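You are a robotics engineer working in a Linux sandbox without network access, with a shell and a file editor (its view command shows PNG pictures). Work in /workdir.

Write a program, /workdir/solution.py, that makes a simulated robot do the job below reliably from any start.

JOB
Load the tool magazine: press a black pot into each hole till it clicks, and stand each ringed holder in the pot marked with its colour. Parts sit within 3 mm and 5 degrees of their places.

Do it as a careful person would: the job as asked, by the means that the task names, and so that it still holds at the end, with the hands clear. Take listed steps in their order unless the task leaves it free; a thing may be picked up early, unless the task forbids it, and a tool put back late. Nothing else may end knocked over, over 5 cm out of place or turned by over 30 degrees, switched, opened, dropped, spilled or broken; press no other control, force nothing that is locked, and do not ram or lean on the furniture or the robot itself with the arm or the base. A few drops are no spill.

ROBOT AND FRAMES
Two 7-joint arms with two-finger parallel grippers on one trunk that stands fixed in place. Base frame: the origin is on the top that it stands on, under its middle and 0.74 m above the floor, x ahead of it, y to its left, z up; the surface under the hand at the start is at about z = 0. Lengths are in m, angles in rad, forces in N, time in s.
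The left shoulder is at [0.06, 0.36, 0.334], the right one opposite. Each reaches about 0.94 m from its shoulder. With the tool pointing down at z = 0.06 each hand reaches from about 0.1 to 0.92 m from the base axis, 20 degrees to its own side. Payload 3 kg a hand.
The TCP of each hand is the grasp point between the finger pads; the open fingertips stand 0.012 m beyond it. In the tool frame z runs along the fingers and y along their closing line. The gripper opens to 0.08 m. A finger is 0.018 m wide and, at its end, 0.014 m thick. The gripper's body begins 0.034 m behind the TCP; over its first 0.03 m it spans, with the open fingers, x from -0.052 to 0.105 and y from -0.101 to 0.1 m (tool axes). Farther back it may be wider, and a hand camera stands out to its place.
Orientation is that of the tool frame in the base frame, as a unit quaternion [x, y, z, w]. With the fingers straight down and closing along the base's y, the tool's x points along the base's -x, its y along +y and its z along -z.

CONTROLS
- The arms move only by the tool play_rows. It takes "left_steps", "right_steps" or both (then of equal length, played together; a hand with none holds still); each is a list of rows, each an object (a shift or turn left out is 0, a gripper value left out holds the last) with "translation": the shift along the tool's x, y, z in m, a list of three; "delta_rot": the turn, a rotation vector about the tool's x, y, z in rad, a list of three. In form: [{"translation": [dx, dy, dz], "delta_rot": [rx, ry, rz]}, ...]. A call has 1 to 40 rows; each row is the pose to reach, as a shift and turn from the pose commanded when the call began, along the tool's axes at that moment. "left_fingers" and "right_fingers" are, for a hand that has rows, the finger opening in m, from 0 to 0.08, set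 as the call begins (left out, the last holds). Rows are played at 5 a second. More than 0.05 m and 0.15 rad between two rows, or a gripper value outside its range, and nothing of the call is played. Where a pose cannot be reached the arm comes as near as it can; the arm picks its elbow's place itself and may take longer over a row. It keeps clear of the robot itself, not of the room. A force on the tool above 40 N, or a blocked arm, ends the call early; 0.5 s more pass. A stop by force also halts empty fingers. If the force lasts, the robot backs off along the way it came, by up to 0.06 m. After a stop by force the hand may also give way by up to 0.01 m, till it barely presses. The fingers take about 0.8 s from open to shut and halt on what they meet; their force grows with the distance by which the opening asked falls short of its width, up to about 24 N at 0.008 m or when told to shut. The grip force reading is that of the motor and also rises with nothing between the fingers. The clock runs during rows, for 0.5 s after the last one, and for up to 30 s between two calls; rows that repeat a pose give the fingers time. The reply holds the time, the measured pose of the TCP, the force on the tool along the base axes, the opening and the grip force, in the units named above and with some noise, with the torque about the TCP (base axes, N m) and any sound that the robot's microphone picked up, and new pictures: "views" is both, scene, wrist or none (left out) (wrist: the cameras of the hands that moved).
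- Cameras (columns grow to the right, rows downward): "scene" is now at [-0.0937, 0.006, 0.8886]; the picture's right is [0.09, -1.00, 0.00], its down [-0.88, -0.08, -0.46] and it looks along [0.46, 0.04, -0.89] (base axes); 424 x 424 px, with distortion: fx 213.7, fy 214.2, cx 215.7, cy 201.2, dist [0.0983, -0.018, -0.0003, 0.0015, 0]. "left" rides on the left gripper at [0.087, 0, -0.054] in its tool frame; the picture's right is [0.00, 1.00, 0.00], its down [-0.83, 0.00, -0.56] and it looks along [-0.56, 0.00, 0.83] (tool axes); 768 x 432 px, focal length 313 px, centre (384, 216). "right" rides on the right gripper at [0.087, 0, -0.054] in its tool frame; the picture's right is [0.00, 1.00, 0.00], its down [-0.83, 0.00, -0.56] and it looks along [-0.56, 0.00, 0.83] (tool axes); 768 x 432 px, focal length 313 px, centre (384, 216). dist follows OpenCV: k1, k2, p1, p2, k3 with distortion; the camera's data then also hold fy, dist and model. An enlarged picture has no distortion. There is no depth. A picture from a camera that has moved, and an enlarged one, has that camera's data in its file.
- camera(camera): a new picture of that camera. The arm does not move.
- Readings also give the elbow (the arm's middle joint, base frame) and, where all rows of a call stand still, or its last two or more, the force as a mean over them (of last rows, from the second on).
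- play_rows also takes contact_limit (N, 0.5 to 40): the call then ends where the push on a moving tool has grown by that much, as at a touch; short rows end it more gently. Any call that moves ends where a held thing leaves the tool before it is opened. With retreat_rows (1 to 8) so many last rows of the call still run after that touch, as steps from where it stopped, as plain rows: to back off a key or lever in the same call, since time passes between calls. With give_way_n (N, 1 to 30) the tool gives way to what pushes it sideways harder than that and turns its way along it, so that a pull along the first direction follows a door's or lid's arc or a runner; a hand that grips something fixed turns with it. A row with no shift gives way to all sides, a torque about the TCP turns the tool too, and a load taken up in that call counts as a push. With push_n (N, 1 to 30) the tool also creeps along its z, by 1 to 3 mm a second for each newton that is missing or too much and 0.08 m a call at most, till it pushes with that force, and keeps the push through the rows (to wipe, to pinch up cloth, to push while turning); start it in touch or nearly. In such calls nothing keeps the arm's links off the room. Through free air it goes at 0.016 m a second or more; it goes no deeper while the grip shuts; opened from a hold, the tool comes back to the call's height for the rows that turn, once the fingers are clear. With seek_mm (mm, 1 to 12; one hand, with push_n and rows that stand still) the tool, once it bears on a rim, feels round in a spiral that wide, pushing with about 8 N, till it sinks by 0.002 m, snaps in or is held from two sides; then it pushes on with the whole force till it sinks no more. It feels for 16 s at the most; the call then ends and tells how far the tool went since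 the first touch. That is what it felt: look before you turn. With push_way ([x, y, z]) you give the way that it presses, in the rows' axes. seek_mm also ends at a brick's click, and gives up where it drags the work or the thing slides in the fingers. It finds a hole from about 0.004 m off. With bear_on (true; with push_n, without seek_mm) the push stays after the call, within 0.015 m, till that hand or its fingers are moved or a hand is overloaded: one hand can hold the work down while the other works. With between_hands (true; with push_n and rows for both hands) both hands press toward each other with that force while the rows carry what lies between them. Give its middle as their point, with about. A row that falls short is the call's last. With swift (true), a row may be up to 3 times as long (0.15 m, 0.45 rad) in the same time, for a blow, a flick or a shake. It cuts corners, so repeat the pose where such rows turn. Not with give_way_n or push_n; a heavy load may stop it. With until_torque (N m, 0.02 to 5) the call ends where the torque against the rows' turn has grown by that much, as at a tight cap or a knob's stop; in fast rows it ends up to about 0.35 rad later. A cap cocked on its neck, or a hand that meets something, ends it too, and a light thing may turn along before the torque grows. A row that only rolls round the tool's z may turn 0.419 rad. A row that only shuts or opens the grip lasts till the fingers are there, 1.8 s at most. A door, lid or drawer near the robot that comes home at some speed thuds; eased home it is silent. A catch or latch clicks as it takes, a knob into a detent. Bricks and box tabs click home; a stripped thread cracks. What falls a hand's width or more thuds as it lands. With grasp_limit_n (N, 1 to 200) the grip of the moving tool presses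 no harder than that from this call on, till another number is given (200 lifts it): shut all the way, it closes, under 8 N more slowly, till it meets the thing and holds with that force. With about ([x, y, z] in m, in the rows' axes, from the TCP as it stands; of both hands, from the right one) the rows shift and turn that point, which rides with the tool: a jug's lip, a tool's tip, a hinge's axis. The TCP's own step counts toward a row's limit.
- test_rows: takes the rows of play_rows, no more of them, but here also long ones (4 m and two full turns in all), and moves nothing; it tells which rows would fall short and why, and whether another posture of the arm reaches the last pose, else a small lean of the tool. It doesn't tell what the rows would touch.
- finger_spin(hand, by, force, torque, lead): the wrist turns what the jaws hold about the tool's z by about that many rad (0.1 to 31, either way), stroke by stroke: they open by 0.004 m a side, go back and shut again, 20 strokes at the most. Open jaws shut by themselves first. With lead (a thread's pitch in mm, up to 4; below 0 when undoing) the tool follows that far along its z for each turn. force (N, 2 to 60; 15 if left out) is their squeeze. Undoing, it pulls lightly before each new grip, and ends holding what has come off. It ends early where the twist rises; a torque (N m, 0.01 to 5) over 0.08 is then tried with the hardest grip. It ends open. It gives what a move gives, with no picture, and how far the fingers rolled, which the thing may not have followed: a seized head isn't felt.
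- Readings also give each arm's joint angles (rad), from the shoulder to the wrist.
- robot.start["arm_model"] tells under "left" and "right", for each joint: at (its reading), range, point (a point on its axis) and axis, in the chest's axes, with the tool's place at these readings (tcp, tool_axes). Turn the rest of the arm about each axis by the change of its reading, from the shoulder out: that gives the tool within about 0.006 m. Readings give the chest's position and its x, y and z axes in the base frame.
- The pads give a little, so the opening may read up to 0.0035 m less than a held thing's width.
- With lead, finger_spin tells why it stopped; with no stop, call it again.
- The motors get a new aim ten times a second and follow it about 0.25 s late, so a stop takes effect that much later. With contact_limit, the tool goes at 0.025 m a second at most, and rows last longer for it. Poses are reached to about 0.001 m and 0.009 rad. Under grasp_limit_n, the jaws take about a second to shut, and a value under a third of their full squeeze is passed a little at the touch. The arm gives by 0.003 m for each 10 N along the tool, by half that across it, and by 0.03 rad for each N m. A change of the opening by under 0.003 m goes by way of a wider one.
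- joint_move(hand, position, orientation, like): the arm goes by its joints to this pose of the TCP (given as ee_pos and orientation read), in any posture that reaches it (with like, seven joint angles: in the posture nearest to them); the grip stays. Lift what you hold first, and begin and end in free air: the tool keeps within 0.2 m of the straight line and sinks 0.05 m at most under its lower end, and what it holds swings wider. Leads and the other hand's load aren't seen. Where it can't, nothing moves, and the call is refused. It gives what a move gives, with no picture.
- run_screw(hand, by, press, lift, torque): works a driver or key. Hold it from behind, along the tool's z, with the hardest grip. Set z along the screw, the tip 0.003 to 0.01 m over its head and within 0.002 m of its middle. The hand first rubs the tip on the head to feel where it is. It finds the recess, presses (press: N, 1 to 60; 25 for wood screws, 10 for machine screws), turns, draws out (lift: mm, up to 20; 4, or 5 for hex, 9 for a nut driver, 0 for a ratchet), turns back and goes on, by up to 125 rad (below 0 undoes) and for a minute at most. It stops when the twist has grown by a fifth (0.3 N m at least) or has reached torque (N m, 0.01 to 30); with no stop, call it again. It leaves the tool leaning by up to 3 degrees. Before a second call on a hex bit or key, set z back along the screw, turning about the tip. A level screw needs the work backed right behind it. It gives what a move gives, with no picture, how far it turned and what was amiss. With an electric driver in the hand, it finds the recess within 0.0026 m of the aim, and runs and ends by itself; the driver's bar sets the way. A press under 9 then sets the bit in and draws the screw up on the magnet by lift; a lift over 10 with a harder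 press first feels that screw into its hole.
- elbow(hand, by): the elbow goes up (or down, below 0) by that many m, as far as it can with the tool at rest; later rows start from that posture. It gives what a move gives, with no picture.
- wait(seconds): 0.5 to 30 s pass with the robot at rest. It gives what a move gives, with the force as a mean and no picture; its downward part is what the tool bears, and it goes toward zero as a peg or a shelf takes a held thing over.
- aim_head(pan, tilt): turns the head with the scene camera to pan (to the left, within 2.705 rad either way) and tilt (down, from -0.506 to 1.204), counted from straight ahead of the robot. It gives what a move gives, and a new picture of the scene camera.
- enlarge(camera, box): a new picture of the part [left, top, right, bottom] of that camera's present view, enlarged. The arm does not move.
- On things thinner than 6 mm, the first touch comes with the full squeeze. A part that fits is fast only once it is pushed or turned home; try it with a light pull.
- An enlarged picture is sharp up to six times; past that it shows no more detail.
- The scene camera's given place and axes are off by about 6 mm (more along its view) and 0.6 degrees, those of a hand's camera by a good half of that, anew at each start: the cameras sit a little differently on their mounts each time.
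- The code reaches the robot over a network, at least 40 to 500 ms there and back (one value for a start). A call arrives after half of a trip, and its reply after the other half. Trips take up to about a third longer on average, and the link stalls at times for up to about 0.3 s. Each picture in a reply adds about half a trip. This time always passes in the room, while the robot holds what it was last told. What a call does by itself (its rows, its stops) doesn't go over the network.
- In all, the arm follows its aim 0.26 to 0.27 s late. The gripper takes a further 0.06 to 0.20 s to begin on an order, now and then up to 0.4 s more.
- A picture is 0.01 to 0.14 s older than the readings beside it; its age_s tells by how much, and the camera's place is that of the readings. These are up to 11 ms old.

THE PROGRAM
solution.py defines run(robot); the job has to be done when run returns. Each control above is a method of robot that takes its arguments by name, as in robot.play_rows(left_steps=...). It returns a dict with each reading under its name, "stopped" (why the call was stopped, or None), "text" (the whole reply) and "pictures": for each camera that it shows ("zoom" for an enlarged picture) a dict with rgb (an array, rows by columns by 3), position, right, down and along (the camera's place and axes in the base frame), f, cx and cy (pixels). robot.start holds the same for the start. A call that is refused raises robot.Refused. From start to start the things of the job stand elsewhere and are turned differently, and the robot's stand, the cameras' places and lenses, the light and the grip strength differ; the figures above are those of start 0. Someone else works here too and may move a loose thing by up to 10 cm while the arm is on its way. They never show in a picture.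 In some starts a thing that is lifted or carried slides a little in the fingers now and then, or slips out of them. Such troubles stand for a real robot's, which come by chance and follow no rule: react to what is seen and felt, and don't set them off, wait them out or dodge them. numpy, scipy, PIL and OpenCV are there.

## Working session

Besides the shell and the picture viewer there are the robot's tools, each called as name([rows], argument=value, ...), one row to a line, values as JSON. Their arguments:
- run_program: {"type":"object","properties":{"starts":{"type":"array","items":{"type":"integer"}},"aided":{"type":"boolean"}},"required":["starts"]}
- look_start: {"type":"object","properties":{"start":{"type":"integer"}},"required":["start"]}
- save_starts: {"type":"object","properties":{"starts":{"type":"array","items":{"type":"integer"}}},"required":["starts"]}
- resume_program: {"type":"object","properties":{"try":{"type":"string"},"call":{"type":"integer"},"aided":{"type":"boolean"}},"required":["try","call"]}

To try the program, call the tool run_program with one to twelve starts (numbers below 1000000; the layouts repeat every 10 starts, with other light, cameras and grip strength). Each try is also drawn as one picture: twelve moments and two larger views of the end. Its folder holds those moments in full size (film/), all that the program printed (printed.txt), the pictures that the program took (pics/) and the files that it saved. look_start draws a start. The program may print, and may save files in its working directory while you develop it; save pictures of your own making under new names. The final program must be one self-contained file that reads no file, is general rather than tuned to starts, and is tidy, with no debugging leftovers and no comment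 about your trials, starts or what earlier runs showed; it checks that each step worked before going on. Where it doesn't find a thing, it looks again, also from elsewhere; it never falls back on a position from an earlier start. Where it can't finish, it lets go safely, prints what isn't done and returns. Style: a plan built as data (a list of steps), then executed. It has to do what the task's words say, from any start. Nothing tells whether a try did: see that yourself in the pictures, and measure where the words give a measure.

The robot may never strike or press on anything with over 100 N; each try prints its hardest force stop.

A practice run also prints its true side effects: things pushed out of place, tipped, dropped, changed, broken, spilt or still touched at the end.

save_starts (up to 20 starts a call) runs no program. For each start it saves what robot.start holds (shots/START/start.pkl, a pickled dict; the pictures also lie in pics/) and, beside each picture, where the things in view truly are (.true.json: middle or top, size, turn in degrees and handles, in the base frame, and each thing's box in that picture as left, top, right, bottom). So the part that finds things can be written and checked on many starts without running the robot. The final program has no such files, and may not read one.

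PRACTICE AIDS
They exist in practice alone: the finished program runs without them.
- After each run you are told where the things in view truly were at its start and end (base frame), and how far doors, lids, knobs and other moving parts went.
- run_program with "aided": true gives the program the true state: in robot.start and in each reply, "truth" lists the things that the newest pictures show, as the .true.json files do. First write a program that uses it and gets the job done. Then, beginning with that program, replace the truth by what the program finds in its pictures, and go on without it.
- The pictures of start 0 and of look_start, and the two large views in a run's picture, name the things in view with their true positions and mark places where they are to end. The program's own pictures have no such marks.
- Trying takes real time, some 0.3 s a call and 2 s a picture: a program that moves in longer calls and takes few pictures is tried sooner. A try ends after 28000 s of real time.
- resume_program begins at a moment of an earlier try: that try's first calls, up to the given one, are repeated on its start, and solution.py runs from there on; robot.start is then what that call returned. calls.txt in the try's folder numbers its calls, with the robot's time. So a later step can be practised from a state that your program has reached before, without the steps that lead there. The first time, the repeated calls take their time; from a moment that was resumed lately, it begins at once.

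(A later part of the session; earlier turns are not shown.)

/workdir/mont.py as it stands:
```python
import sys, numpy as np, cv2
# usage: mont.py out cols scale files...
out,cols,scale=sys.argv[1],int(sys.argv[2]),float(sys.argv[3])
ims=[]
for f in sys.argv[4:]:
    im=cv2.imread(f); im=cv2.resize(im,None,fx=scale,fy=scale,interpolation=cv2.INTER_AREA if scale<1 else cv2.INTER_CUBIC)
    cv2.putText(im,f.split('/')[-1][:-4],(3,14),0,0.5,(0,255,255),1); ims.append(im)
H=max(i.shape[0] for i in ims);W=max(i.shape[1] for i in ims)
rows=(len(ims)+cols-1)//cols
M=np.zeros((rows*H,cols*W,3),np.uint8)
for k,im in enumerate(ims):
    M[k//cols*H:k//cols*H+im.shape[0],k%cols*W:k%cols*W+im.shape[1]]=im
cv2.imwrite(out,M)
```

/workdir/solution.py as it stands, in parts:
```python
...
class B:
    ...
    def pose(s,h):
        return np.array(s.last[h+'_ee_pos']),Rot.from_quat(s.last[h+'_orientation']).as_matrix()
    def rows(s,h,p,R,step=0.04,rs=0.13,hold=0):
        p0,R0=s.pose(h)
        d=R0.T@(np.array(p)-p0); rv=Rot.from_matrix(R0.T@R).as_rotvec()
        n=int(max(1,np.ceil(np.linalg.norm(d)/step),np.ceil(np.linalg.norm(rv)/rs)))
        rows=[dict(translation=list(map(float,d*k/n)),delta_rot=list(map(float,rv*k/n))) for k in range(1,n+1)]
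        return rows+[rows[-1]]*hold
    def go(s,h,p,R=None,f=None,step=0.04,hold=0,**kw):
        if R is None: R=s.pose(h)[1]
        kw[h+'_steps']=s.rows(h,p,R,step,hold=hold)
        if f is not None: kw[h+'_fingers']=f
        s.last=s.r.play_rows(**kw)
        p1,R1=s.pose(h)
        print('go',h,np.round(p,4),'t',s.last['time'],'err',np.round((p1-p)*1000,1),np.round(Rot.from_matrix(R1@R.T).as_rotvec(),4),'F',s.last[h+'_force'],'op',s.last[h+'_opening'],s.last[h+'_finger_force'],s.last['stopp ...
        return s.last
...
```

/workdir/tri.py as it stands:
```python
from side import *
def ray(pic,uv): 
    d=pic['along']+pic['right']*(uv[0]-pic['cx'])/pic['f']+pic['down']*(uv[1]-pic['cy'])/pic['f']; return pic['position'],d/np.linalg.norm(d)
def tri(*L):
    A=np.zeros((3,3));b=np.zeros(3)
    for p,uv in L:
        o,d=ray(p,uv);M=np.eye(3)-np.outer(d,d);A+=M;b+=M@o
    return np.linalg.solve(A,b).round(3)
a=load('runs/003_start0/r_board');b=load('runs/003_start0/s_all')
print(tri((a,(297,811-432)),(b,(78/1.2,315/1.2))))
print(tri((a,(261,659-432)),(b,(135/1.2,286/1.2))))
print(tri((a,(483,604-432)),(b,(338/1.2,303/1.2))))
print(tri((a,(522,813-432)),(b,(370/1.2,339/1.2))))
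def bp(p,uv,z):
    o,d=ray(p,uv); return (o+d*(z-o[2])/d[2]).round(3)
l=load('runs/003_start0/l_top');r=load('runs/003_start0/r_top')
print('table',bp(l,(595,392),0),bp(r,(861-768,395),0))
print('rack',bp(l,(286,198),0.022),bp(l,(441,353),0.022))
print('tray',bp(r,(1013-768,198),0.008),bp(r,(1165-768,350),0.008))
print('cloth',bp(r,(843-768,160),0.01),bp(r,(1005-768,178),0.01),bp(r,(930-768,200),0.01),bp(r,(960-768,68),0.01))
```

```bash
cd /workdir; mkdir -p src old; mv e?.py cal1.py cal2.py tri.py old/; cat > src/a_base.py <<'EOF'
"""Load the tool magazine: click a pot into each hole, then stand each holder in its pot.

The hand cameras are first calibrated on the magazine's colour dots. Each part is then found,
measured from close by, gripped, measured again in the fingers, and set in by feel.
Lengths are in m, angles in rad, forces in N.
"""
from collections import namedtuple
from itertools import product

import cv2
import numpy as np
from scipy.ndimage import gaussian_filter1d
from scipy.optimize import least_squares, linear_sum_assignment
from scipy.spatial.transform import Rotation

# ---------------------------------------------------------------------------- geometry

UP = np.array([0.0, 0.0, 1.0])
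TOOL_DOWN = np.diag([-1.0, 1.0, -1.0])
Pose = namedtuple("Pose", "at axes")


class Trouble(Exception):
    """A step did not work; it may be tried again."""


def norm(v):
    return np.linalg.norm(v, axis=-1)


def unit(v):
    v = np.asarray(v, float)
    return v / np.maximum(norm(v), 1e-12)[..., None]


def level(angle):
    """Horizontal unit vectors with these headings."""
    return np.stack([np.cos(angle), np.sin(angle), np.zeros_like(angle)], -1)


def around(count):
    return np.arange(count) * 2 * np.pi / count


def wrap(angle):
    return (angle + np.pi) % (2 * np.pi) - np.pi


def turn(vector):
    return Rotation.from_rotvec(vector).as_matrix()


def turn_of(matrix):
    return Rotation.from_matrix(matrix).as_rotvec()


def angle_between(a, b):
    return np.arctan2(norm(np.cross(a, b)), np.dot(a, b))


def swing(a, b):
    """The smallest rotation vector that takes direction a to direction b."""
    pivot = np.cross(a, b)
    if norm(pivot) < 1e-9:
        pivot = np.cross(a, [0.0, 1.0, 0.0] if abs(a[1]) < 0.9 else [1.0, 0.0, 0.0])
    return unit(pivot) * angle_between(a, b)


def tool_axes(heading, lean, axis=UP):
    """Tool axes that close across an axis; the hand leans off it toward heading, camera on top."""
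    side = turn(swing(UP, axis)) @ level(float(heading))
    x = np.sin(lean) * axis - np.cos(lean) * side
    z = -np.cos(lean) * axis - np.sin(lean) * side
    return np.stack([x, np.cross(z, x), z], 1)


def shifted(pose, by):
    return Pose(pose.at + by, pose.axes)


def at_height(pose, z):
    return shifted(pose, UP * (z - pose.at[2]))


# ---------------------------------------------------------------------------- the things

DISC_TOP, DISC_UNDERSIDE, DISC_RADIUS = 0.044, 0.028, 0.142
HOLE_CIRCLE, HOLE_RADIUS = 0.105, 0.0205
DOT_CIRCLE, DOT_RADIUS, DOT_RISE = 0.0655, 0.0125, 0.0005
RING_LOW, RING_HIGH, RING_RADIUS = 0.036, 0.046, 0.0185
PAD_AHEAD, PALM_BEHIND = 0.004, 0.034

# lean: angle between the hand and the part's axis; height: of the pads' middle over its foot.
Grip = namedtuple("Grip", "lean height width cost")
# sections: (low, high, radius at low, radius at high); seat: its foot over the disc's top when in place.
Shape = namedtuple("Shape", "name sections middle seat grips")


def holder_shape(name, nose_top, top, nose_wide, nose_narrow, cutter):
    sections = ((0.0, 0.016, 0.0145, 0.015), (0.016, RING_LOW, 0.02, 0.02),
                (RING_LOW, RING_HIGH, RING_RADIUS, RING_RADIUS),
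                (RING_HIGH, nose_top, nose_wide, nose_narrow), (nose_top, top, cutter, cutter))
    long_cutter = top - nose_top > 0.038
    from_above = Grip(0.0, top + 0.002 - PALM_BEHIND - PAD_AHEAD, 2 * nose_narrow + 0.002, 2.0 * long_cutter)
    by_the_ring = [Grip(np.radians(lean), 0.038, 0.04, lean / 45) for lean in (48, 60, 70, 80, 90, 105, 120)]
    return Shape(name, sections, 0.041, -0.010, (from_above, *by_the_ring))


POT = Shape("pot", ((0.0, 0.016, 0.02, 0.02), (0.016, 0.026, 0.024, 0.024)), 0.021, -0.016,
            (Grip(0.0, 0.027, 0.048, 0.0),))
HOLDERS = {shape.name: shape for shape in (
    holder_shape("red", 0.078, 0.114, 0.0120, 0.0093, 0.0050),
    holder_shape("teal", 0.086, 0.114, 0.0095, 0.0063, 0.0020),
    holder_shape("yellow", 0.073, 0.105, 0.0105, 0.0083, 0.0040),
    holder_shape("purple", 0.091, 0.128, 0.0112, 0.0073, 0.0030),
    holder_shape("green", 0.077, 0.116, 0.0128, 0.0103, 0.0060),
    holder_shape("orange", 0.071, 0.112, 0.0090, 0.0068, 0.0025),
    holder_shape("blue", 0.088, 0.116, 0.0118, 0.0083, 0.0040),
    holder_shape("pink", 0.083, 0.102, 0.0090, 0.0058, 0.0015),
    holder_shape("white", 0.074, 0.100, 0.0098, 0.0073, 0.0030))}
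COLOURS = list(HOLDERS)


class Part(namedtuple("Part", "shape foot axis")):
    """A pot or a holder: where the middle of its foot is, and which way its axis points."""

    def point(self, height):
        return self.foot + height * self.axis

    @property
    def middle(self):
        return self.point(self.shape.middle)

    @property
    def tilt(self):
        return angle_between(self.axis, UP)

    def seen_from(self, pose):
        return Part(self.shape, (self.foot - pose.at) @ pose.axes, self.axis @ pose.axes)

    def carried_to(self, pose):
        return Part(self.shape, pose.at + pose.axes @ self.foot, pose.axes @ self.axis)

    def skin(self):
        """Points all over its surface."""
        rings = []
        for low, high, first, last in self.shape.sections:
            for share in np.linspace(0, 1, 2 + int((high - low) / 0.012)):
                radius = first + share * (last - first)
                rings.append(radius * level(around(16 if radius > 0.013 else 6)) + UP * (low + share * (high - low)))
        return self.foot + np.vstack(rings) @ turn(swing(UP, self.axis)).T

    def distance(self, points):
        """How far points are from its surface (below 0 inside)."""
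        along = (points - self.foot) @ self.axis
        out = norm(points - self.foot - along[..., None] * self.axis)
        best = np.inf
        for low, high, first, last in self.shape.sections:
            a = np.maximum(low - along, along - high)
            r = out - np.interp(along, (low, high), (first, last))
            best = np.minimum(best, np.where((a > 0) & (r > 0), np.hypot(a, r), np.maximum(a, r)))
        return best


class Magazine(namedtuple("Magazine", "centre heading")):
    """The middle of the disc's top and the heading of its first hole."""

    def spots(self, radius, rise=0.0):
        return self.centre + radius * level(self.heading + around(len(COLOURS))) + UP * rise

    def dots(self):
        return self.spots(DOT_CIRCLE, DOT_RISE)

    def seated(self, shape, hole):
        return Part(shape, self.spots(HOLE_CIRCLE, shape.seat)[hole], UP)

    def skin(self):
        top = [radius * level(around(int(radius * 450) + 1)) + UP * 0.005 * (radius < 0.03)
               for radius in np.linspace(0, DISC_RADIUS, 11)]
        return self.centre + np.vstack([*top, top[-1] + UP * (DISC_UNDERSIDE - DISC_TOP)])


EOF
cat > src/b_arm.py <<'EOF'
# ---------------------------------------------------------------------------- the arms

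CAMERA_AT = np.array([0.087, 0.0, -0.054])
CAMERA_ALONG = np.array([-0.5618, 0.0, 0.8272])
CAMERA_LEAN = 0.597  # with the hand leaning so far, its camera looks straight down
CORNERS = np.array(list(product((-1, 1), repeat=3)))
FOREARM_RADIUS = 0.065


def hand_boxes(opening):
    """The hand as boxes in the tool frame: their middles and half sizes."""
    half = opening / 2
    spans = [((-0.020, 0.020), (-0.103, 0.103), (-0.110, -PALM_BEHIND)),  # palm
             ((-0.052, -0.020), (-0.017, 0.017), (-0.083, -0.042)),  # box behind the palm
             ((0.076, 0.106), (-0.014, 0.014), (-0.084, -0.050)),  # camera
             ((0.020, 0.113), (-0.014, 0.014), (-0.098, -0.072)),  # camera arm
             ((-0.030, 0.030), (-0.103, 0.103), (-0.152, -0.085)),  # cable and handle
             ((-0.045, 0.045), (-0.045, 0.045), (-0.260, -0.104))]  # wrist
    for sign in (-1, 1):
        spans += [((-0.009, 0.009), (sign * half, sign * (half + 0.014)), (-0.006, 0.012)),
                  ((-0.010, 0.010), (sign * (half + 0.008), sign * (half + 0.020)), (-0.016, -0.006)),
                  ((-0.011, 0.011), (sign * (half + 0.012), sign * (half + 0.027)), (-PALM_BEHIND, -0.016))]
    spans = np.array(spans)
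    return spans.mean(2), np.abs(spans[..., 1] - spans[..., 0]) / 2


def stacked(poses):
    return np.array([pose.at for pose in poses]), np.array([pose.axes for pose in poses])


def hand_gap(poses, opening, points, load=None):
    """For each pose, the smallest gap between the hand (with its load) and the points or the table."""
    at, axes = stacked(poses)
    middles, halves = hand_boxes(opening)
    corners = (middles[:, None] + halves[:, None] * CORNERS).reshape(-1, 3)
    gaps = np.minimum((axes[:, 2] @ corners.T).min(1) + at[:, 2], 0.03)
    if load is not None:
        corners = np.vstack([corners, load.skin()[::3]])
    for k in range(len(poses)):
        reach = at[k] + corners @ axes[k].T
        near = ((points > reach.min(0) - 0.03) & (points < reach.max(0) + 0.03)).all(1)
        if near.any():
            local = (points[near] - at[k]) @ axes[k]
            gaps[k] = min(gaps[k], norm(np.maximum(np.abs(local[:, None] - middles) - halves, 0)).min())
            if load is not None:
                gaps[k] = min(gaps[k], load.distance(local).min())
    return gaps


class Arm:
    """One arm: its kinematics, its moves and its latest readings."""

    def __init__(self, robot, side):
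        self.robot, self.side, self.reply = robot, side, robot.start
        model = robot.start["arm_model"][side]
        chest, chest_axes = np.array(robot.start["chest position"]), np.array(robot.start["chest axes"])
        self.joints_at, self.limits = np.array(model["at"]), np.array(model["range"])
        self.pivots = chest + np.array(model["point"]) @ chest_axes
        self.hinges = unit(np.array(model["axis"]) @ chest_axes)
        self.tool = Pose(chest + np.array(model["tcp"]) @ chest_axes, (np.array(model["tool_axes"]) @ chest_axes).T)
        self.shoulder = self.pivots[0]
        self.outward = np.sign(self.shoulder[1])
        self.aim = self.pose
        self.fingers = 0.08
        self.load = None  # the part in the fingers, in the tool frame
        self.heard = []

    @property
    def pose(self):
        return Pose(np.array(self.reply[self.side + "_ee_pos"], float),
                    Rotation.from_quat(self.reply[self.side + "_orientation"]).as_matrix())

    @property
    def opening(self):
        return self.reply[self.side + "_opening"]

    @property
    def force(self):
        return np.array(self.reply[self.side + "_force"])

    def bearing(self, at):
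        return np.arctan2(at[..., 1] - self.shoulder[1], at[..., 0] - self.shoulder[0])

    def attitude(self, pose):
        """The tool's tilt (two numbers) and its heading, unwrapped round the middle of the wrist's range."""
        tilt = swing(-UP, pose.axes[:, 2])
        flat = turn(-tilt) @ pose.axes @ TOOL_DOWN
        middle = self.bearing(pose.at) - self.outward * np.pi / 4
        return np.r_[tilt[:2], middle + wrap(np.arctan2(flat[1, 0], flat[0, 0]) - middle)]

    def forward(self, joints):
        """Joint points, joint axes and the tool's place and axes for rows of joint angles."""
        axes, shift = np.tile(np.eye(3), (len(joints), 1, 1)), np.zeros((len(joints), 3))
        pivots, hinges = [], []
        for pivot, hinge, angle in zip(self.pivots, self.hinges, (joints - self.joints_at).T):
            pivots.append(axes @ pivot + shift)
            hinges.append(axes @ hinge)
            axes = axes @ turn(angle[:, None] * hinge)
            shift = pivots[-1] - axes @ pivot
        return np.stack(pivots, 1), np.stack(hinges, 1), axes @ self.tool.at + shift, axes @ self.tool.axes

    def solve(self, poses):
        """Elbow-up postures for the poses: whether each is well in reach, its joint angles and joint points."""
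        at, axes = stacked(poses)
        bearing = self.bearing(at)
        joints = np.tile([0.0, 0.2, 0.0, 2.1, 0.0, 1.0, 0.0], (len(poses), 1))
        joints[:, 0] = -self.outward * bearing
        joints[:, 6] = self.outward * (np.array([self.attitude(pose)[2] for pose in poses]) - bearing)
        for _ in range(25):
            pivots, hinges, now_at, now_axes = self.forward(joints)
            error = np.hstack([at - now_at, 0.3 * turn_of(axes @ now_axes.transpose(0, 2, 1))])
            slope = np.concatenate([np.cross(hinges, now_at[:, None] - pivots), 0.3 * hinges], 2)
            slope[:, 2] = 0
            step = np.linalg.solve(slope @ slope.transpose(0, 2, 1) + 2e-4 * np.eye(7), slope @ error[..., None])[..., 0]
            joints += step / np.maximum(1, np.abs(step).max(1, keepdims=True) / 0.4)
        inside = ((joints > self.limits[:, 0] + 0.12) & (joints < self.limits[:, 1] - 0.07)).all(1)
        bent = (joints[:, 3] > 0.75) & (np.abs(joints[:, 4]) < 2.0) & (joints[:, 5] > 0.12)
        return inside & bent & (norm(error) < 0.002), joints, pivots

    def gaps(self, poses, opening, points, load=None):
        """For each pose the smallest gap of hand, load and forearm; -1 where it is out of reach."""
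        reached, _, pivots = self.solve(poses)
        gaps = np.full(len(poses), -1.0)
        if reached.any():
            gaps[reached] = hand_gap([poses[k] for k in np.flatnonzero(reached)], opening, points, load)
        for k in np.flatnonzero(gaps > 0):
            wrist, forearm = pivots[k, 5], pivots[k, 3] - pivots[k, 5]
            offset = points[points[:, 2] > wrist[2] - 0.1] - wrist
            share = np.clip(offset @ forearm / (forearm @ forearm), 0, 1)
            gaps[k] = min(gaps[k], norm(offset - share[:, None] * forearm).min(initial=wrist[2]) - FOREARM_RADIUS)
        return gaps

    def between(self, route, step, twist=0.13):
        """Poses along a route in steps no longer than these, the first pose left out."""
        poses = []
        for start, end in zip(route, route[1:]):
            first, last = self.attitude(start), self.attitude(end)
            change = norm(last[:2] - first[:2]) + abs(last[2] - first[2])
            count = int(max(norm(end.at - start.at) / step, change / twist)) + 1
            for share in np.arange(1, count + 1) / count:
                now = first + share * (last - first)
                poses.append(Pose(start.at + share * (end.at - start.at),
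                                  turn(np.r_[now[:2], 0]) @ turn(UP * now[2]) @ TOOL_DOWN))
        return poses

    def play(self, poses, fingers=None, **options):
        """Play the poses as rows; gives why the arm stopped early, or None."""
        if fingers is not None:
            self.fingers = options[self.side + "_fingers"] = float(np.clip(fingers, 0, 0.08))
        while poses:
            rows = []
            for pose in poses[:40]:
                twist = turn_of(self.aim.axes.T @ pose.axes)
                if norm(twist) > 2.8:
                    break
                rows.append({"translation": ((pose.at - self.aim.at) @ self.aim.axes).tolist(),
                             "delta_rot": twist.tolist()})
            self.reply = self.robot.play_rows(**{self.side + "_steps": rows}, **options)
            self.heard += str(self.reply.get("heard") or "").replace(",", " ").split()
            if self.reply["stopped"]:
                self.aim = self.pose
                return self.reply["stopped"]
            self.aim, poses = poses[len(rows) - 1], poses[len(rows):]
        return None

    def move(self, *route, fingers=None, step=0.045):
        """Go through free air along the route."""
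        stopped = self.play(self.between([self.aim, *route], step), fingers)
        if stopped:
            raise Trouble(f"the {self.side} arm was {stopped}")
        miss = self.pose.at - self.aim.at
        if norm(miss) > 0.008:
            raise Trouble(f"the {self.side} arm fell short by {norm(miss) * 1000:.0f} mm")
        twist = turn_of(self.pose.axes @ self.aim.axes.T)
        self.aim = Pose(self.aim.at + 0.5 * miss, turn(0.3 * twist) @ self.aim.axes)

    def settle(self, pose):
        """Go to a pose nearby and correct what is left of the error."""
        for _ in range(3):
            self.move(pose, step=0.02)
            if norm(self.pose.at - pose.at) < 0.0008:
                break

    def feel(self, pose, limit=5.0, step=0.003):
        """Go slowly toward a pose; tells whether something was touched on the way."""
        return bool(self.play(self.between([self.aim, pose], step), contact_limit=limit))

    def set_fingers(self, opening):
        self.play([self.aim], opening)


EOF
cat > aid1.py <<'EOF'
import pickle,os
def truth_parts(tr):
    out=[]
    for t in tr[1:]:
        sh=POT if 'pot' in t['name'] else HOLDERS[t['name'].split('-')[0]]
        out.append((t,sh))
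    return out
class Spy:
    def __init__(s,r): s.r=r; s.start=r.start; s.Refused=r.Refused; s.truth=r.start['truth']; s.n=0; s.held=None; s.off=None; s.tag=''
    def play_rows(s,**k):
        r=s.r.play_rows(**k); s.n+=1; old=s.truth; s.truth=r['truth']
        side='left' if 'left_steps' in k else 'right'
        P=Pose(np.array(r[side+'_ee_pos']),Rotation.from_quat(r[side+'_orientation']).as_matrix())
        head=f"  #{s.n} t{r['time']} {s.tag}"
        for i,(a,b) in enumerate(zip(old,s.truth)):
            if i==s.held:
                off=(np.array(b['centre'])-P.at)@P.axes
                if s.off is not None and norm(off-s.off)>0.002: print(head,'SLID',b['name'],np.round((off-s.off)*1000),b['centre'],'tilt',b['tilt'],'op',r[side+'_opening'],'tcp',P.at.round(3))
                s.off=off
            elif norm(np.array(a['centre'])-b['centre'])>0.003: print(head,'MOVED',b['name'],a['centre'],b['centre'],b['tilt'],'tcp',P.at.round(3))
        if r.get('heard') and r['heard']!='snap' or r['stopped'] and 'as much as' not in r['stopped']: print(head,r.get('heard'),r['stopped'])
        return r
    def shot(s,arm,name):
        r=s.r.camera(camera=arm.side); s.n+=1
        d=dict(r['pictures'][arm.side]); d['truth']=r['truth']; d['pose']=tuple(arm.pose); d['opening']=arm.opening; d['side']=arm.side; d['held']=s.held
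        cv2.imwrite(f'{s.n:03d}_{name}.png',d.pop('rgb')[...,::-1]); pickle.dump(d,open(f'{s.n:03d}_{name}.pkl','wb'))
def run(robot):
    spy=Spy(robot); arms={s:Arm(spy,s) for s in('left','right')}
    def mag():
        t=spy.truth[0]; return Magazine(np.r_[t['centre'][:2],DISC_TOP],np.radians(t['yaw']-90))
    def part(i):
        t,sh=truth_parts(spy.truth)[i-1]
        return Part(sh,np.array(t['centre'])-UP*t['size'][2]/2,UP),t['tilt']
    def points(skip):
        return np.vstack([mag().skin()]+[part(i)[0].skin() for i in range(1,len(spy.truth)) if i!=skip])
    def park(a): a.move(at_height(a.aim,max(0.25,a.aim.at[2])),Pose(np.array([0.45,0.48*a.outward,0.33]),TOOL_DOWN))
    def hold(p,g,h):
        A=tool_axes(h,g.lean,p.axis); return Pose(p.point(g.height)-A[:,2]*PAD_AHEAD,A)
    def best(a,p,g,pts):
        c=[hold(p,g,h) for h in around(36)]
        gap=np.minimum(a.gaps(c,g.width+0.016,pts),a.gaps([at_height(x,0.22) for x in c],0.05,pts))
        cost=[-min(x,0.015)*200+0.3*abs(a.attitude(y)[2]-a.attitude(a.aim)[2]) for x,y in zip(gap,c)]
        k=np.argmin(cost); return c[k] if gap[k]>0.004 else None
    for side,other in(('left','right'),('right','left')):
        a=arms[side]; park(arms[other]); spy.tag='survey'
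        for k,(x,y) in enumerate([(0.45,0.42),(0.58,0.25)]):
            a.move(Pose(np.array([x,y*a.outward+0.05,0.33]),tool_axes(0,CAMERA_LEAN))); spy.shot(a,'survey')
        for h,l,d in[(0,0.55,0.33),(-0.9,0,0.3),(1.3,0.3,0.3),(2.6,0,0.3)]:
            A=tool_axes(-a.outward*h,l); a.move(Pose(mag().centre-A@(CAMERA_AT+d*CAMERA_ALONG),A)); spy.shot(a,'cal')
    def transfer(a,i,hole):
        for attempt in range(3):
            p,tilt=part(i)
            if tilt>3: print('skip',p.shape.name,tilt); return False
            pts=points(i); seat=mag().seated(p.shape,hole)
            for g in sorted(p.shape.grips[:2],key=lambda g:g.cost):
                P,Q=best(a,p,g,pts),best(a,seat,g,pts[pts[:,2]>0.056])
                if P and Q: break
            else: print('no grasp',p.shape.name,P is None,Q is None); return False
            print(spy.n,p.shape.name,p.foot.round(3),'lean',round(np.degrees(g.lean)))
            try:
                spy.tag='approach'
                back=unit(UP-0.35*P.axes[:,2]); back/=back[2]
                over=shifted(P,back*(0.2-P.at[2]))
                a.move(over,fingers=g.width+0.016); spy.shot(a,'over_'+p.shape.name)
                spy.tag='approach2'
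                a.move(shifted(P,back*(0.055 if g.lean==0 else 0.1))); spy.shot(a,'near_'+p.shape.name)
                if norm(part(i)[0].foot-p.foot)>0.003: a.move(over); continue
                spy.tag='descend'
                a.move(P,step=0.02)
                spy.tag='close'; a.set_fingers(0); spy.held,spy.off=i,None; a.set_fingers(0); op=a.opening
                spy.tag='lift'
                z=P.at[2]-p.foot[2]+(0.075 if p.shape is POT else 0.18)
                load=p.seen_from(P)
                for rise in(0.075,0.1,0.14,0.18):
                    z=P.at[2]-p.foot[2]+rise
                    if a.gaps(a.between([at_height(P,z),at_height(Q,z)],0.02),op,pts,load).min()>0.006: break
                a.move(at_height(P,z),step=0.03); spy.shot(a,'hand_'+p.shape.name)
                spy.tag='carry'
                a.move(at_height(Q,z),step=0.03)
                spy.tag='lower'
                Q=shifted(Q,(a.pose.at-part(i)[0].foot)-(Q.at-seat.foot)) if norm((a.pose.at-part(i)[0].foot)-(Q.at-seat.foot))>0.0025 else Q
                a.settle(shifted(Q,UP*0.03)); spy.shot(a,'hole_'+p.shape.name)
                spy.tag='insert'; a.heard=[]
                a.feel(shifted(Q,-UP*0.005))
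                left=a.pose.at-Q.at
                print('   op',op,a.opening,'left',np.round(left*1000,1),a.heard,a.force,np.round(a.reply[a.side+'_joint angles'],2))
                if left[2]>0.005:
                    a.play([a.aim]*2,push_n=10,seek_mm=4,push_way=list(-UP@a.aim.axes)); print('   seek',np.round((a.pose.at-Q.at)*1000,1),a.heard)
                spy.tag='release'; spy.held=None
                a.set_fingers(op+0.012)
                back=unit(UP-0.35*Q.axes[:,2]); back/=back[2]
                a.move(shifted(Q,back*(0.2-Q.at[2]))); spy.shot(a,'after_'+p.shape.name)
                return True
            except Trouble as e:
                spy.held=None; spy.tag='trouble'; print('  trouble',str(e)[:60]); a.move(at_height(a.aim,max(0.22,a.aim.at[2])),fingers=0.08); spy.shot(a,'drop')
    done=[]
    for k,i in enumerate(range(10,16)):
        hole=[0,2,3,4,5,8][k]
        if transfer(arms['right'],i,hole): done.append(hole)
    park(arms['right'])
    for hole in done: transfer(arms['left'],hole+1,hole)
    park(arms['left'])
    print(' '*2500)
EOF
cat src/a_base.py src/b_arm.py aid1.py > solution.py; python3 -c "
from solution import *
class R: start=pickle.load(open('shots/0/start.pkl','rb'))
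import time
for s in('left','right'):
    a=Arm(R,s); t=time.time()
    print(a.solve([a.pose,Pose(np.array([0.5,0.36*a.outward,0.2]),tool_axes(1.5,0.78)),Pose(np.array([0.5,0.36*a.outward,0.2]),tool_axes(-3*a.outward,0)),Pose(np.array([0.203,0.351*a.outward,0.04]),tool_axes(0,0.84))])[:2],R.start[s+'_joint angles'],time.time()-t)
"; df -h . | tail -1
```

```text
(array([ True,  True,  True,  True]), array([[ 1.40334654e-01,  1.13152381e-01,  0.00000000e+00,
         2.09631880e+00,  2.00076407e-05,  9.32030954e-01,
         1.39992112e-01],
       [-2.54382337e-01,  5.86051547e-02,  0.00000000e+00,
         2.41485624e+00,  8.23880910e-01,  1.13869395e+00,
         7.02747721e-01],
       [ 2.74586355e-04, -1.03746313e-01,  0.00000000e+00,
         2.57613038e+00, -2.79715990e-05,  6.69118065e-01,
        -3.00003284e+00],
       [ 3.74621544e-02,  2.12575996e-01,  0.00000000e+00,
         2.90552692e+00,  3.63282207e-02,  8.63381830e-01,
         1.18891566e-03]])) [0.077, 0.113, 0.065, 2.096, -0.009, 0.932, 0.147] 0.007448673248291016
(array([ True,  True,  True,  True]), array([[ 3.25398829e-01, -1.02274439e-01,  0.00000000e+00,
         2.21444540e+00,  5.39349166e-05,  1.02953438e+00,
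         3.25828115e-01],
       [ 2.54483418e-01,  5.80417969e-02,  0.00000000e+00,
         2.41595356e+00, -8.23781196e-01,  1.13861439e+00,
        -7.02457619e-01],
       [-3.23404805e-04, -1.04457140e-01,  0.00000000e+00,
         2.57710923e+00,  7.92596588e-05,  6.69053244e-01,
        -2.99990082e+00],
       [ 3.71238101e-02,  2.12249290e-01,  0.00000000e+00,
         2.90648075e+00,  3.69321001e-02,  8.62957480e-01,
         1.09684341e-03]])) [0.225, -0.103, 0.098, 2.215, 0.012, 1.03, 0.316] 0.006277322769165039
/dev/vda        252G  1.6G   80G   2% /
```

```bash
cd /workdir; python3 - <<'EOF'
s=open('aid1.py').read()
s=s.replace("return np.vstack([mag().skin()]+","""o=0.05*(mag().centre[0]>0.46)
        B=np.array([[0.254+o-0.152*u,y+o,0.263*u] for u in np.linspace(0,1,20) for y in np.linspace(-0.153,0.266,25)])
        return np.vstack([mag().skin(),B]+""")
open('aid1.py','w').write(s)
EOF
cat src/a_base.py src/b_arm.py aid1.py > solution.py
```

```text
(no output)
```

run_program(starts=[0,1,3,6], aided=true)

```text
start 0: the program crashed; ended at 220 s after 172 calls; force stops 0; side effects: none; picture: runs/008_start0/film.png
truly, at the start (base frame, m): tool magazine middle [0.431, 0.031, 0.025], turned 92.0 degrees; red-ringed holder middle [0.344, 0.319, 0.057], turned 37.0 degrees; teal-ringed holder middle [0.357, 0.49, 0.057], turned -139.0 degrees; yellow-ringed holder middle [0.658, 0.415, 0.053], turned 133.0 degrees; purple-ringed holder middle [0.629, 0.496, 0.064], turned 95.0 degrees; green-ringed holder middle [0.634, 0.25, 0.058], turned 92.0 degrees; orange-ringed holder middle [0.354, 0.218, 0.056], turned 102.0 degrees; blue-ringed holder middle [0.563, 0.32, 0.064], turned 90.0 degrees; pink-ringed holder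 middle [0.624, 0.329, 0.053], turned -95.0 degrees; white-ringed holder middle [0.203, 0.351, 0.05], turned 16.0 degrees; magazine pot middle [0.628, -0.317, 0.013], turned 88.0 degrees; magazine pot middle [0.563, -0.24, 0.018], turned 90.0 degrees; magazine pot middle [0.425, -0.421, 0.013], turned -29.0 degrees; magazine pot middle [0.328, -0.164, 0.013], turned 170.0 degrees; magazine pot middle [0.495, -0.24, 0.018], turned 90.0 degrees; magazine pot middle [0.495, -0.172, 0.018], turned 90.0 degrees
truly, at the end (base frame, m): tool magazine middle [0.431, 0.031, 0.025], turned 92.0 degrees; red-ringed holder middle [0.536, 0.035, 0.091], turned 27.0 degrees; yellow-ringed holder middle [0.446, 0.135, 0.087], turned 83.0 degrees; purple-ringed holder middle [0.629, 0.496, 0.064], turned 95.0 degrees; green-ringed holder middle [0.634, 0.25, 0.058], turned 92.0 degrees; orange-ringed holder middle [0.334, -0.008, 0.09], turned 43.0 degrees; blue-ringed holder middle [0.563, 0.32, 0.064], turned 90.0 degrees; pink-ringed holder middle [0.624, 0.329, 0.053], turned -95.0 degrees; white-ringed holder middle [0.514, -0.033, 0.084], turned -54.0 degrees; magazine pot middle [0.536, 0.035, 0.041], turned 88.0 degrees; magazine pot middle [0.446, 0.135, 0.041], turned 68.0 degrees; magazine pot middle [0.425, -0.421, 0.013], turned -29.0 degrees; magazine pot middle [0.328, -0.164, 0.013], turned 170.0 degrees; magazine pot middle [0.333, -0.008, 0.041], turned 110.0 degrees; magazine pot middle [0.514, -0.034, 0.041], turned 90.0 degrees; magazine pot middle [0.635, -0.206, 0.013], turned -139.0 degrees
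26 pot [ 0.628 -0.317  0.   ] lean 0
   op 0.0472 0.0472 left [-0.9  0.4  0. ] ['snap'] [-0.5  2.7 -0.7] [ 0.56  0.63  0.13  1.94 -0.14  0.58 -1.84]
42 pot [ 0.563 -0.24   0.005] lean 0
  #52 t76.0 carry SLID magazine pot [91. 81. 66.] [0.552, -0.201, 0.022] tilt 0 op 0.0 tcp [ 0.514 -0.085  0.107]
  #52 t76.0 carry None stopped in row 8 (right hand): the held thing left the tool; the commanded pose is now the measured one
  trouble the right arm was stopped in row 8 (right hand): the held th
54 pot [ 0.552 -0.201  0.009] lean 0
   op 0.0469 0.0469 left [ 0.6 -0.3  0.2] ['snap'] [-0.4 -0.3  0.5] [ 0.84  0.65  0.07  1.9  -0.07  0.6  -1.66]
no grasp pot True False
no grasp pot True False
70 pot [ 0.495 -0.24   0.005] lean 0
   op 0.0467 0.0467 left [ 1.  -0.5  0. ] ['snap'] [-0.2 -4.3 -0.8] [ 0.84  0.3   0.05  2.56 -0.05  0.28 -1.68]
87 pot [ 0.495 -0.172  0.005] lean 0
   op 0.0473 0.0471 left [-0.  -0.2  1.3] ['snap'] [ 0.   0.9 -2.1] [ 0.71  0.5  -0.08  2.17  0.08  0.47 -2.05]
105 red [0.344 0.319 0.   ] lean 48
   op 0.0394 0.0394 left [ 0.8  0.2 -1. ] [] [-0.7 -0.6 -3. ] [0.24 0.95 0.32 1.36 0.13 1.6  0.48]
121 yellow [0.658 0.415 0.001] lean 0
   op 0.0181 0.018 left [-0.3  0.4  1.1] [] [ 0.1  0.4 -3.2] [ 0.27  0.16  0.24  2.58 -0.09  0.42  0.59]
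139 orange [0.354 0.218 0.   ] lean 48
   op 0.0395 0.0395 left [-0.6  0.3  0.1] [] [-0.2  0.2 -2.9] [0.48 0.56 0.26 2.07 0.42 1.22 0.46]
155 white [0.203 0.351 0.   ] lean 48
   op 0.0394 0.0394 left [-0.2  0.8  0.7] [] [ 0.5  0.5 -3.7] [ 0.65  1.11  0.24  1.01 -0.37  1.87 -0.14]
Traceback (most recent call last):
  File "solution.py", line 477, in run
    park(arms['left'])
    ~~~~^^^^^^^^^^^^^^
  File "solution.py", line 411, in park
    def park(a): a.move(at_height(a.aim,max(0.25,a.aim.at[2])),Pose(np.array([0.45,0.48*a.outward,0.33]),TOOL_DOWN))
                 ~~~~~~^^^^^^^^^^^^^^^^^^^^^^^^^^^^^^^^^^^^^^^^^^^^^^^^^^^^^^^^^^^^^^^^^^^^^^^^^^^^^^^^^^^^^^^^^^^^^
  File "solution.py", line 355, in move
    raise Trouble(f"the {self.side} arm fell short by {norm(miss) * 1000:.0f} mm")
<run_path>.Trouble: the left arm fell short by 553 mm

start 1: the program ran to its end; ended at 297 s after 203 calls; force stops 0; side effects: none; picture: runs/008_start1/film.png
truly, at the start (base frame, m): tool magazine middle [0.505, 0.09, 0.025], turned 90.0 degrees; red-ringed holder middle [0.68, 0.368, 0.057], turned 138.0 degrees; teal-ringed holder middle [0.694, 0.036, 0.057], turned 155.0 degrees; yellow-ringed holder middle [0.477, 0.37, 0.059], turned 90.0 degrees; purple-ringed holder middle [0.418, 0.288, 0.064], turned 12.0 degrees; green-ringed holder middle [0.39, 0.366, 0.058], turned 111.0 degrees; orange-ringed holder middle [0.477, 0.438, 0.062], turned 90.0 degrees; blue-ringed holder middle [0.373, 0.435, 0.058], turned 109.0 degrees; pink-ringed holder middle [0.688, 0.222, 0.051], turned -130.0 degrees; white-ringed holder middle [0.639, 0.551, 0.05], turned 165.0 degrees; magazine pot middle [0.688, -0.223, 0.013], turned -152.0 degrees; magazine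 pot middle [0.715, -0.11, 0.013], turned -151.0 degrees; magazine pot middle [0.613, -0.122, 0.018], turned 90.0 degrees; magazine pot middle [0.624, -0.384, 0.013], turned 50.0 degrees; magazine pot middle [0.329, -0.261, 0.013], turned -107.0 degrees; magazine pot middle [0.495, -0.384, 0.013], turned -170.0 degrees
truly, at the end (base frame, m): tool magazine middle [0.505, 0.09, 0.025], turned 90.0 degrees; red-ringed holder middle [0.61, 0.09, 0.091], turned 138.0 degrees; teal-ringed holder middle [0.694, 0.036, 0.057], turned 155.0 degrees; yellow-ringed holder middle [0.523, 0.193, 0.087], turned 150.0 degrees; purple-ringed holder middle [0.452, 0.181, 0.098], turned 22.0 degrees; green-ringed holder middle [0.406, 0.126, 0.092], turned 121.0 degrees; orange-ringed holder middle [0.477, 0.438, 0.062], turned 90.0 degrees; blue-ringed holder middle [0.373, 0.435, 0.058], turned 109.0 degrees; pink-ringed holder middle [0.688, 0.222, 0.051], turned -130.0 degrees; white-ringed holder middle [0.585, 0.022, 0.084], turned 165.0 degrees; magazine pot middle [0.61, 0.09, 0.041], turned -132.0 degrees; magazine pot middle [0.452, 0.181, 0.041], turned 91.0 degrees; magazine pot middle [0.406, 0.126, 0.041], turned 49.0 degrees; magazine pot middle [0.329, -0.261, 0.013], turned -107.0 degrees; magazine pot middle [0.585, 0.023, 0.041], turned -170.0 degrees; magazine pot middle [0.477, -0.258, 0.018], turned 90.0 degrees

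start 3: the program ran to its end; ended at 244 s after 180 calls; force stops 0; side effects: none; picture: runs/008_start3/film.png
truly, at the start (base frame, m): tool magazine middle [0.505, 0.09, 0.025], turned 90.0 degrees; red-ringed holder middle [0.601, 0.585, 0.02], turned 177.0 degrees; teal-ringed holder middle [0.683, 0.213, 0.057], turned -95.0 degrees; yellow-ringed holder middle [0.286, 0.358, 0.053], turned 76.0 degrees; purple-ringed holder middle [0.693, 0.462, 0.064], turned -147.0 degrees; green-ringed holder middle [0.695, 0.141, 0.058], turned 178.0 degrees; orange-ringed holder middle [0.477, 0.438, 0.062], turned 90.0 degrees; blue-ringed holder middle [0.69, 0.387, 0.058], turned -30.0 degrees; pink-ringed holder middle [0.372, 0.267, 0.051], turned 90.0 degrees; white-ringed holder middle [0.347, 0.497, 0.05], turned 177.0 degrees; magazine pot middle [0.509, -0.36, 0.013], turned 97.0 degrees; magazine pot middle [0.613, -0.19, 0.018], turned 90.0 degrees; magazine pot middle [0.698, -0.064, 0.013], turned -119.0 degrees; magazine pot middle [0.545, -0.258, 0.018], turned 90.0 degrees; magazine pot middle [0.372, -0.126, 0.013], turned -84.0 degrees; magazine pot middle [0.649, -0.345, 0.013], turned -165.0 degrees
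truly, at the end (base frame, m): tool magazine middle [0.505, 0.09, 0.025], turned 90.0 degrees; red-ringed holder middle [0.601, 0.585, 0.02], turned 177.0 degrees; teal-ringed holder middle [0.683, 0.213, 0.057], turned -95.0 degrees; yellow-ringed holder middle [0.523, 0.193, 0.087], turned 36.0 degrees; purple-ringed holder middle [0.452, 0.181, 0.098], turned -167.0 degrees; green-ringed holder middle [0.407, 0.126, 0.092], turned -152.0 degrees; orange-ringed holder middle [0.477, 0.438, 0.062], turned 90.0 degrees; blue-ringed holder middle [0.69, 0.387, 0.058], turned -30.0 degrees; pink-ringed holder middle [0.372, 0.267, 0.051], turned 90.0 degrees; white-ringed holder middle [0.586, 0.023, 0.084], turned 177.0 degrees; magazine pot middle [0.61, 0.09, 0.041], turned 97.0 degrees; magazine pot middle [0.523, 0.193, 0.041], turned 90.0 degrees; magazine pot middle [0.372, -0.126, 0.013], turned -84.0 degrees; magazine pot middle [0.585, 0.022, 0.041], turned -164.0 degrees; magazine pot middle [0.375, -0.224, 0.013], turned 105.0 degrees; magazine pot middle [0.477, -0.19, 0.018], turned 90.0 degrees

start 6: the program ran to its end; ended at 236 s after 167 calls; force stops 0; side effects: none; picture: runs/008_start6/film.png
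truly, at the start (base frame, m): tool magazine middle [0.495, 0.08, 0.025], turned 90.0 degrees; red-ringed holder middle [0.284, 0.365, 0.057], turned -7.0 degrees; teal-ringed holder middle [0.613, 0.302, 0.063], turned 90.0 degrees; yellow-ringed holder middle [0.351, 0.381, 0.019], turned -105.0 degrees; purple-ringed holder middle [0.691, 0.286, 0.064], turned -61.0 degrees; green-ringed holder middle [0.6, 0.503, 0.058], turned -138.0 degrees; orange-ringed holder middle [0.362, 0.339, 0.056], turned -26.0 degrees; blue-ringed holder middle [0.519, 0.525, 0.058], turned -28.0 degrees; pink-ringed holder middle [0.682, 0.145, 0.051], turned -174.0 degrees; white-ringed holder middle [0.687, 0.493, 0.05], turned -106.0 degrees; magazine pot middle [0.686, -0.163, 0.013], turned 69.0 degrees; magazine pot middle [0.613, -0.19, 0.018], turned 90.0 degrees; magazine pot middle [0.691, -0.018, 0.013], turned 90.0 degrees; magazine pot middle [0.709, -0.302, 0.013], turned 93.0 degrees; magazine pot middle [0.381, -0.25, 0.013], turned 151.0 degrees; magazine pot middle [0.545, -0.122, 0.018], turned 90.0 degrees
truly, at the end (base frame, m): tool magazine middle [0.495, 0.08, 0.025], turned 90.0 degrees; red-ringed holder middle [0.284, 0.365, 0.057], turned -7.0 degrees; teal-ringed holder middle [0.613, 0.302, 0.063], turned 90.0 degrees; yellow-ringed holder middle [0.351, 0.381, 0.019], turned -105.0 degrees; purple-ringed holder middle [0.442, 0.171, 0.098], turned -61.0 degrees; green-ringed holder middle [0.396, 0.116, 0.092], turned -119.0 degrees; orange-ringed holder middle [0.362, 0.339, 0.056], turned -26.0 degrees; blue-ringed holder middle [0.519, 0.525, 0.058], turned -28.0 degrees; pink-ringed holder middle [0.682, 0.145, 0.051], turned -174.0 degrees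; white-ringed holder middle [0.576, 0.013, 0.084], turned -98.0 degrees; magazine pot middle [0.6, 0.08, 0.041], turned 69.0 degrees; magazine pot middle [0.513, 0.184, 0.041], turned 90.0 degrees; magazine pot middle [0.442, 0.171, 0.041], turned 90.0 degrees; magazine pot middle [0.396, 0.116, 0.041], turned 93.0 degrees; magazine pot middle [0.381, -0.25, 0.013], turned 151.0 degrees; magazine pot middle [0.575, 0.013, 0.041], turned 90.0 degrees
```

```bash
cd /workdir; for d in $(ls -d runs/* | tail -4); do echo $d; cut -c1-190 $d/printed.txt | sed 's/  */ /g' | sed -E '/^ op/s/\[[^]]*\]$//' ; done
```

```text
runs/008_start0
26 pot [ 0.628 -0.317 0. ] lean 0
 op 0.0472 0.0472 left [-0.9 0.4 0. ] ['snap'] [-0.5 2.7 -0.7] 
42 pot [ 0.563 -0.24 0.005] lean 0
 #52 t76.0 carry SLID magazine pot [91. 81. 66.] [0.552, -0.201, 0.022] tilt 0 op 0.0 tcp [ 0.514 -0.085 0.107]
 #52 t76.0 carry None stopped in row 8 (right hand): the held thing left the tool; the commanded pose is now the measured one
 trouble the right arm was stopped in row 8 (right hand): the held th
54 pot [ 0.552 -0.201 0.009] lean 0
 op 0.0469 0.0469 left [ 0.6 -0.3 0.2] ['snap'] [-0.4 -0.3 0.5] 
no grasp pot True False
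no grasp pot True False
70 pot [ 0.495 -0.24 0.005] lean 0
 op 0.0467 0.0467 left [ 1. -0.5 0. ] ['snap'] [-0.2 -4.3 -0.8] 
87 pot [ 0.495 -0.172 0.005] lean 0
 op 0.0473 0.0471 left [-0. -0.2 1.3] ['snap'] [ 0. 0.9 -2.1] 
105 red [0.344 0.319 0. ] lean 48
 op 0.0394 0.0394 left [ 0.8 0.2 -1. ] [] [-0.7 -0.6 -3. ] 
121 yellow [0.658 0.415 0.001] lean 0
 op 0.0181 0.018 left [-0.3 0.4 1.1] [] [ 0.1 0.4 -3.2] 
139 orange [0.354 0.218 0. ] lean 48
 op 0.0395 0.0395 left [-0.6 0.3 0.1] [] [-0.2 0.2 -2.9] 
155 white [0.203 0.351 0. ] lean 48
 op 0.0394 0.0394 left [-0.2 0.8 0.7] [] [ 0.5 0.5 -3.7] 
Traceback (most recent call last):
 File "solution.py", line 477, in run
 park(arms['left'])
 ~~~~^^^^^^^^^^^^^^
 File "solution.py", line 411, in park
 def park(a): a.move(at_height(a.aim,max(0.25,a.aim.at[2])),Pose(np.array([0.45,0.48*a.outward,0.33]),TOOL_DOWN))
 ~~~~~~^^^^^^^^^^^^^^^^^^^^^^^^^^^^^^^^^^^^^^^^^^^^^^^^^^^^^^^^^^^^^^^^^^^^^^^^^^^^^^^^^^^^^^^^^^^^^
 File "solution.py", line 355, in move
 raise Trouble(f"the {self.side} arm fell short by {norm(miss) * 1000:.0f} mm")
<run_path>.Trouble: the left arm fell short by 553 mm
runs/008_start1
26 pot [ 0.688 -0.223 0. ] lean 0
 op 0.0473 0.0473 left [ 0.5 0. -0.8] ['snap'] [ 2.8 4.6 -2. ] 
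44 pot [ 0.715 -0.11 0. ] lean 0
 op 0.0464 0.0464 left [ 1.1 0.1 -0.5] ['snap'] [-1.1 0.5 -1.4] 
62 pot [ 0.613 -0.122 0.005] lean 0
 op 0.0461 0.0461 left [-0.2 0.1 1.1] ['snap'] [ 1.2 0.5 -1.2] 
79 pot [ 0.624 -0.384 0. ] lean 0
 op 0.0472 0.0472 left [ 0.7 0.8 14.5] [] [-0.7 0. 0.3] 
 #93 t144.3 insert snap stopped in row 2 (right hand): it sank and bears again, or is held from two sides; the commanded pose is now the measured one
 seek [-0.9 0.2 0. ] ['snap']
no grasp pot True False
96 pot [ 0.495 -0.384 0. ] lean 0
 op 0.0463 0.0463 left [ 0.5 0.2 -0.2] ['snap'] [ 0.3 0.5 -2.5] 
116 red [0.68 0.368 0. ] lean 0
 op 0.0195 0.0193 left [-0.3 -0.7 -0.1] [] [ 0.1 -0.3 -2.2] 
134 yellow [0.477 0.37 0.006] lean 0
 op 0.0179 0.0179 left [ 0.5 -0. 1.1] [] [ 0.7 -0.5 -2.9] 
151 purple [0.418 0.288 0. ] lean 0
 op 0.0154 0.0153 left [0.4 0.6 0.8] [] [-0.1 0. -2.4] 
169 green [0.39 0.366 0. ] lean 48
 op 0.0399 0.0399 left [ 0.1 -0.5 0.6] [] [-0.5 -1.2 -2.2] 
185 white [0.639 0.551 0. ] lean 0
 op 0.0173 0.0173 left [ 0.6 -0. 0.7] [] [ 0.8 0.6 -2.5] 
 
runs/008_start3
26 pot [ 0.509 -0.36 0. ] lean 0
 op 0.0462 0.0462 left [ 0.8 -0.6 1.2] ['snap'] [ 5. 3. -1.8] 
43 pot [ 0.613 -0.19 0.005] lean 0
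 op 0.047 0.047 left [-0.5 -0.7 13.3] [] [ 0.3 3.3 -0.1] 
 #58 t87.2 insert snap stopped in row 2 (right hand): it sank and bears again, or is held from two sides; the commanded pose is now the measured one
 seek [-0.4 0.3 0.1] ['snap']
61 pot [ 0.698 -0.064 0. ] lean 0
 #67 t96.7 close MOVED magazine pot [0.698, -0.064, 0.013] [0.697, -0.067, 0.013] 0 tcp [ 0.696 -0.067 0.032]
 op 0.0468 0.0464 left [-0.3 0.1 1.6] ['snap'] [ 2.1 0. -0.3] 
77 pot [ 0.545 -0.258 0.005] lean 0
 op 0.0468 0.0468 left [-0.6 0.2 -0.2] ['snap'] [ 1. 0.9 -3.1] 
no grasp pot True False
93 pot [ 0.649 -0.345 0. ] lean 0
 op 0.0458 0.0458 left [ 0.3 0.6 12.9] [] [-0.8 -0.4 0.4] 
 #108 t150.7 insert snap stopped in row 2 (right hand): it sank and bears again, or is held from two sides; the commanded pose is now the measured one
 seek [-0.5 0.3 -0.4] ['snap']
skip red 90
112 yellow [0.286 0.358 0.001] lean 48
 op 0.0395 0.0395 left [-0.2 -0.1 -0.1] [] [-0.2 -0.1 -3.8] 
129 purple [0.693 0.462 0. ] lean 0
 op 0.0148 0.0148 left [ 0.7 0.4 -0.1] [] [ 0.4 -0.7 -2.8] 
146 green [0.695 0.141 0. ] lean 0
 op 0.0212 0.0212 left [ 0.5 -0. -1.7] [] [ 0.3 -0.4 -2.4] 
162 white [0.347 0.497 0. ] lean 0
 op 0.0169 0.0169 left [0.9 0.8 0.6] [] [-0.5 -0.4 -2.6] 
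 
runs/008_start6
26 pot [ 0.686 -0.163 0. ] lean 0
 op 0.0466 0.0466 left [ 0.1 0.3 -1.4] ['snap'] [ 1.7 0.4 -1.8] 
43 pot [ 0.613 -0.19 0.005] lean 0
 op 0.0471 0.0471 left [-0.6 0.2 -0.1] ['snap'] [ 0.7 0.4 -2.3] 
61 pot [ 0.691 -0.018 0. ] lean 0
 op 0.0467 0.0466 left [ 0. -0. 14.1] [] [-1.4 0.2 -0.7] 
 #77 t102.8 insert snap stopped in row 2 (right hand): it sank and bears again, or is held from two sides; the commanded pose is now the measured one
 seek [-0.8 0.1 1.1] ['snap']
80 pot [ 0.709 -0.302 0. ] lean 0
 op 0.047 0.047 left [-1.2 -0. 12.8] [] [0.2 0.2 0.2] 
 #94 t125.6 insert snap stopped in row 2 (right hand): it sank and bears again, or is held from two sides; the commanded pose is now the measured one
 seek [-1.8 0.6 -0.2] ['snap']
no grasp pot True False
97 pot [ 0.545 -0.122 0.005] lean 0
 op 0.0469 0.0469 left [-0.6 0.7 0.1] ['snap'] [ 1.6 3.3 -1.9] 
no grasp red True False
skip yellow 93
116 purple [0.691 0.286 0. ] lean 0
 op 0.0152 0.0152 left [-0.4 -0.4 -0.7] [] [ 0.4 -0.6 -3. ] 
133 green [0.6 0.503 0. ] lean 48
 op 0.0395 0.0393 left [-0.3 0.6 0.7] [] [ 0.6 -0.9 -2.8] 
149 white [0.687 0.493 0. ] lean 0
 op 0.017 0.017 left [ 1.6 1.4 20.4] [] [-0.9 0.5 -0.9] 
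 #163 t229.6 insert None stopped in row 2 (left hand): it sank and bears again, or is held from two sides; the commanded pose is now the measured one
 seek [ 2.5 -3.8 2.9] []
 
```

```bash
cd /workdir; sed -i 's/ & (joints\[:, 5\] > 0.12)/ \& ((joints[:, 5] > 0.12) | (np.abs(joints[:, 4]) < 0.5))/' src/b_arm.py; ls runs/008_start6/*.png | head -14 | tr '\n' ' '; python3 mont.py v/a.png 2 1 runs/008_start6/00[35]_*.png runs/008_start3/003_*.png runs/008_start1/005_*.png runs/008_start1/016_*.png runs/008_start3/018_*.png
```

```text
runs/008_start6/003_survey.png runs/008_start6/005_survey.png runs/008_start6/007_cal.png runs/008_start6/009_cal.png runs/008_start6/011_cal.png runs/008_start6/013_cal.png runs/008_start6/016_survey.png runs/008_start6/018_survey.png runs/008_start6/020_cal.png runs/008_start6/022_cal.png runs/008_start6/024_cal.png runs/008_start6/026_cal.png runs/008_start6/028_over_pot.png runs/008_start6/030_near_pot.png 
```

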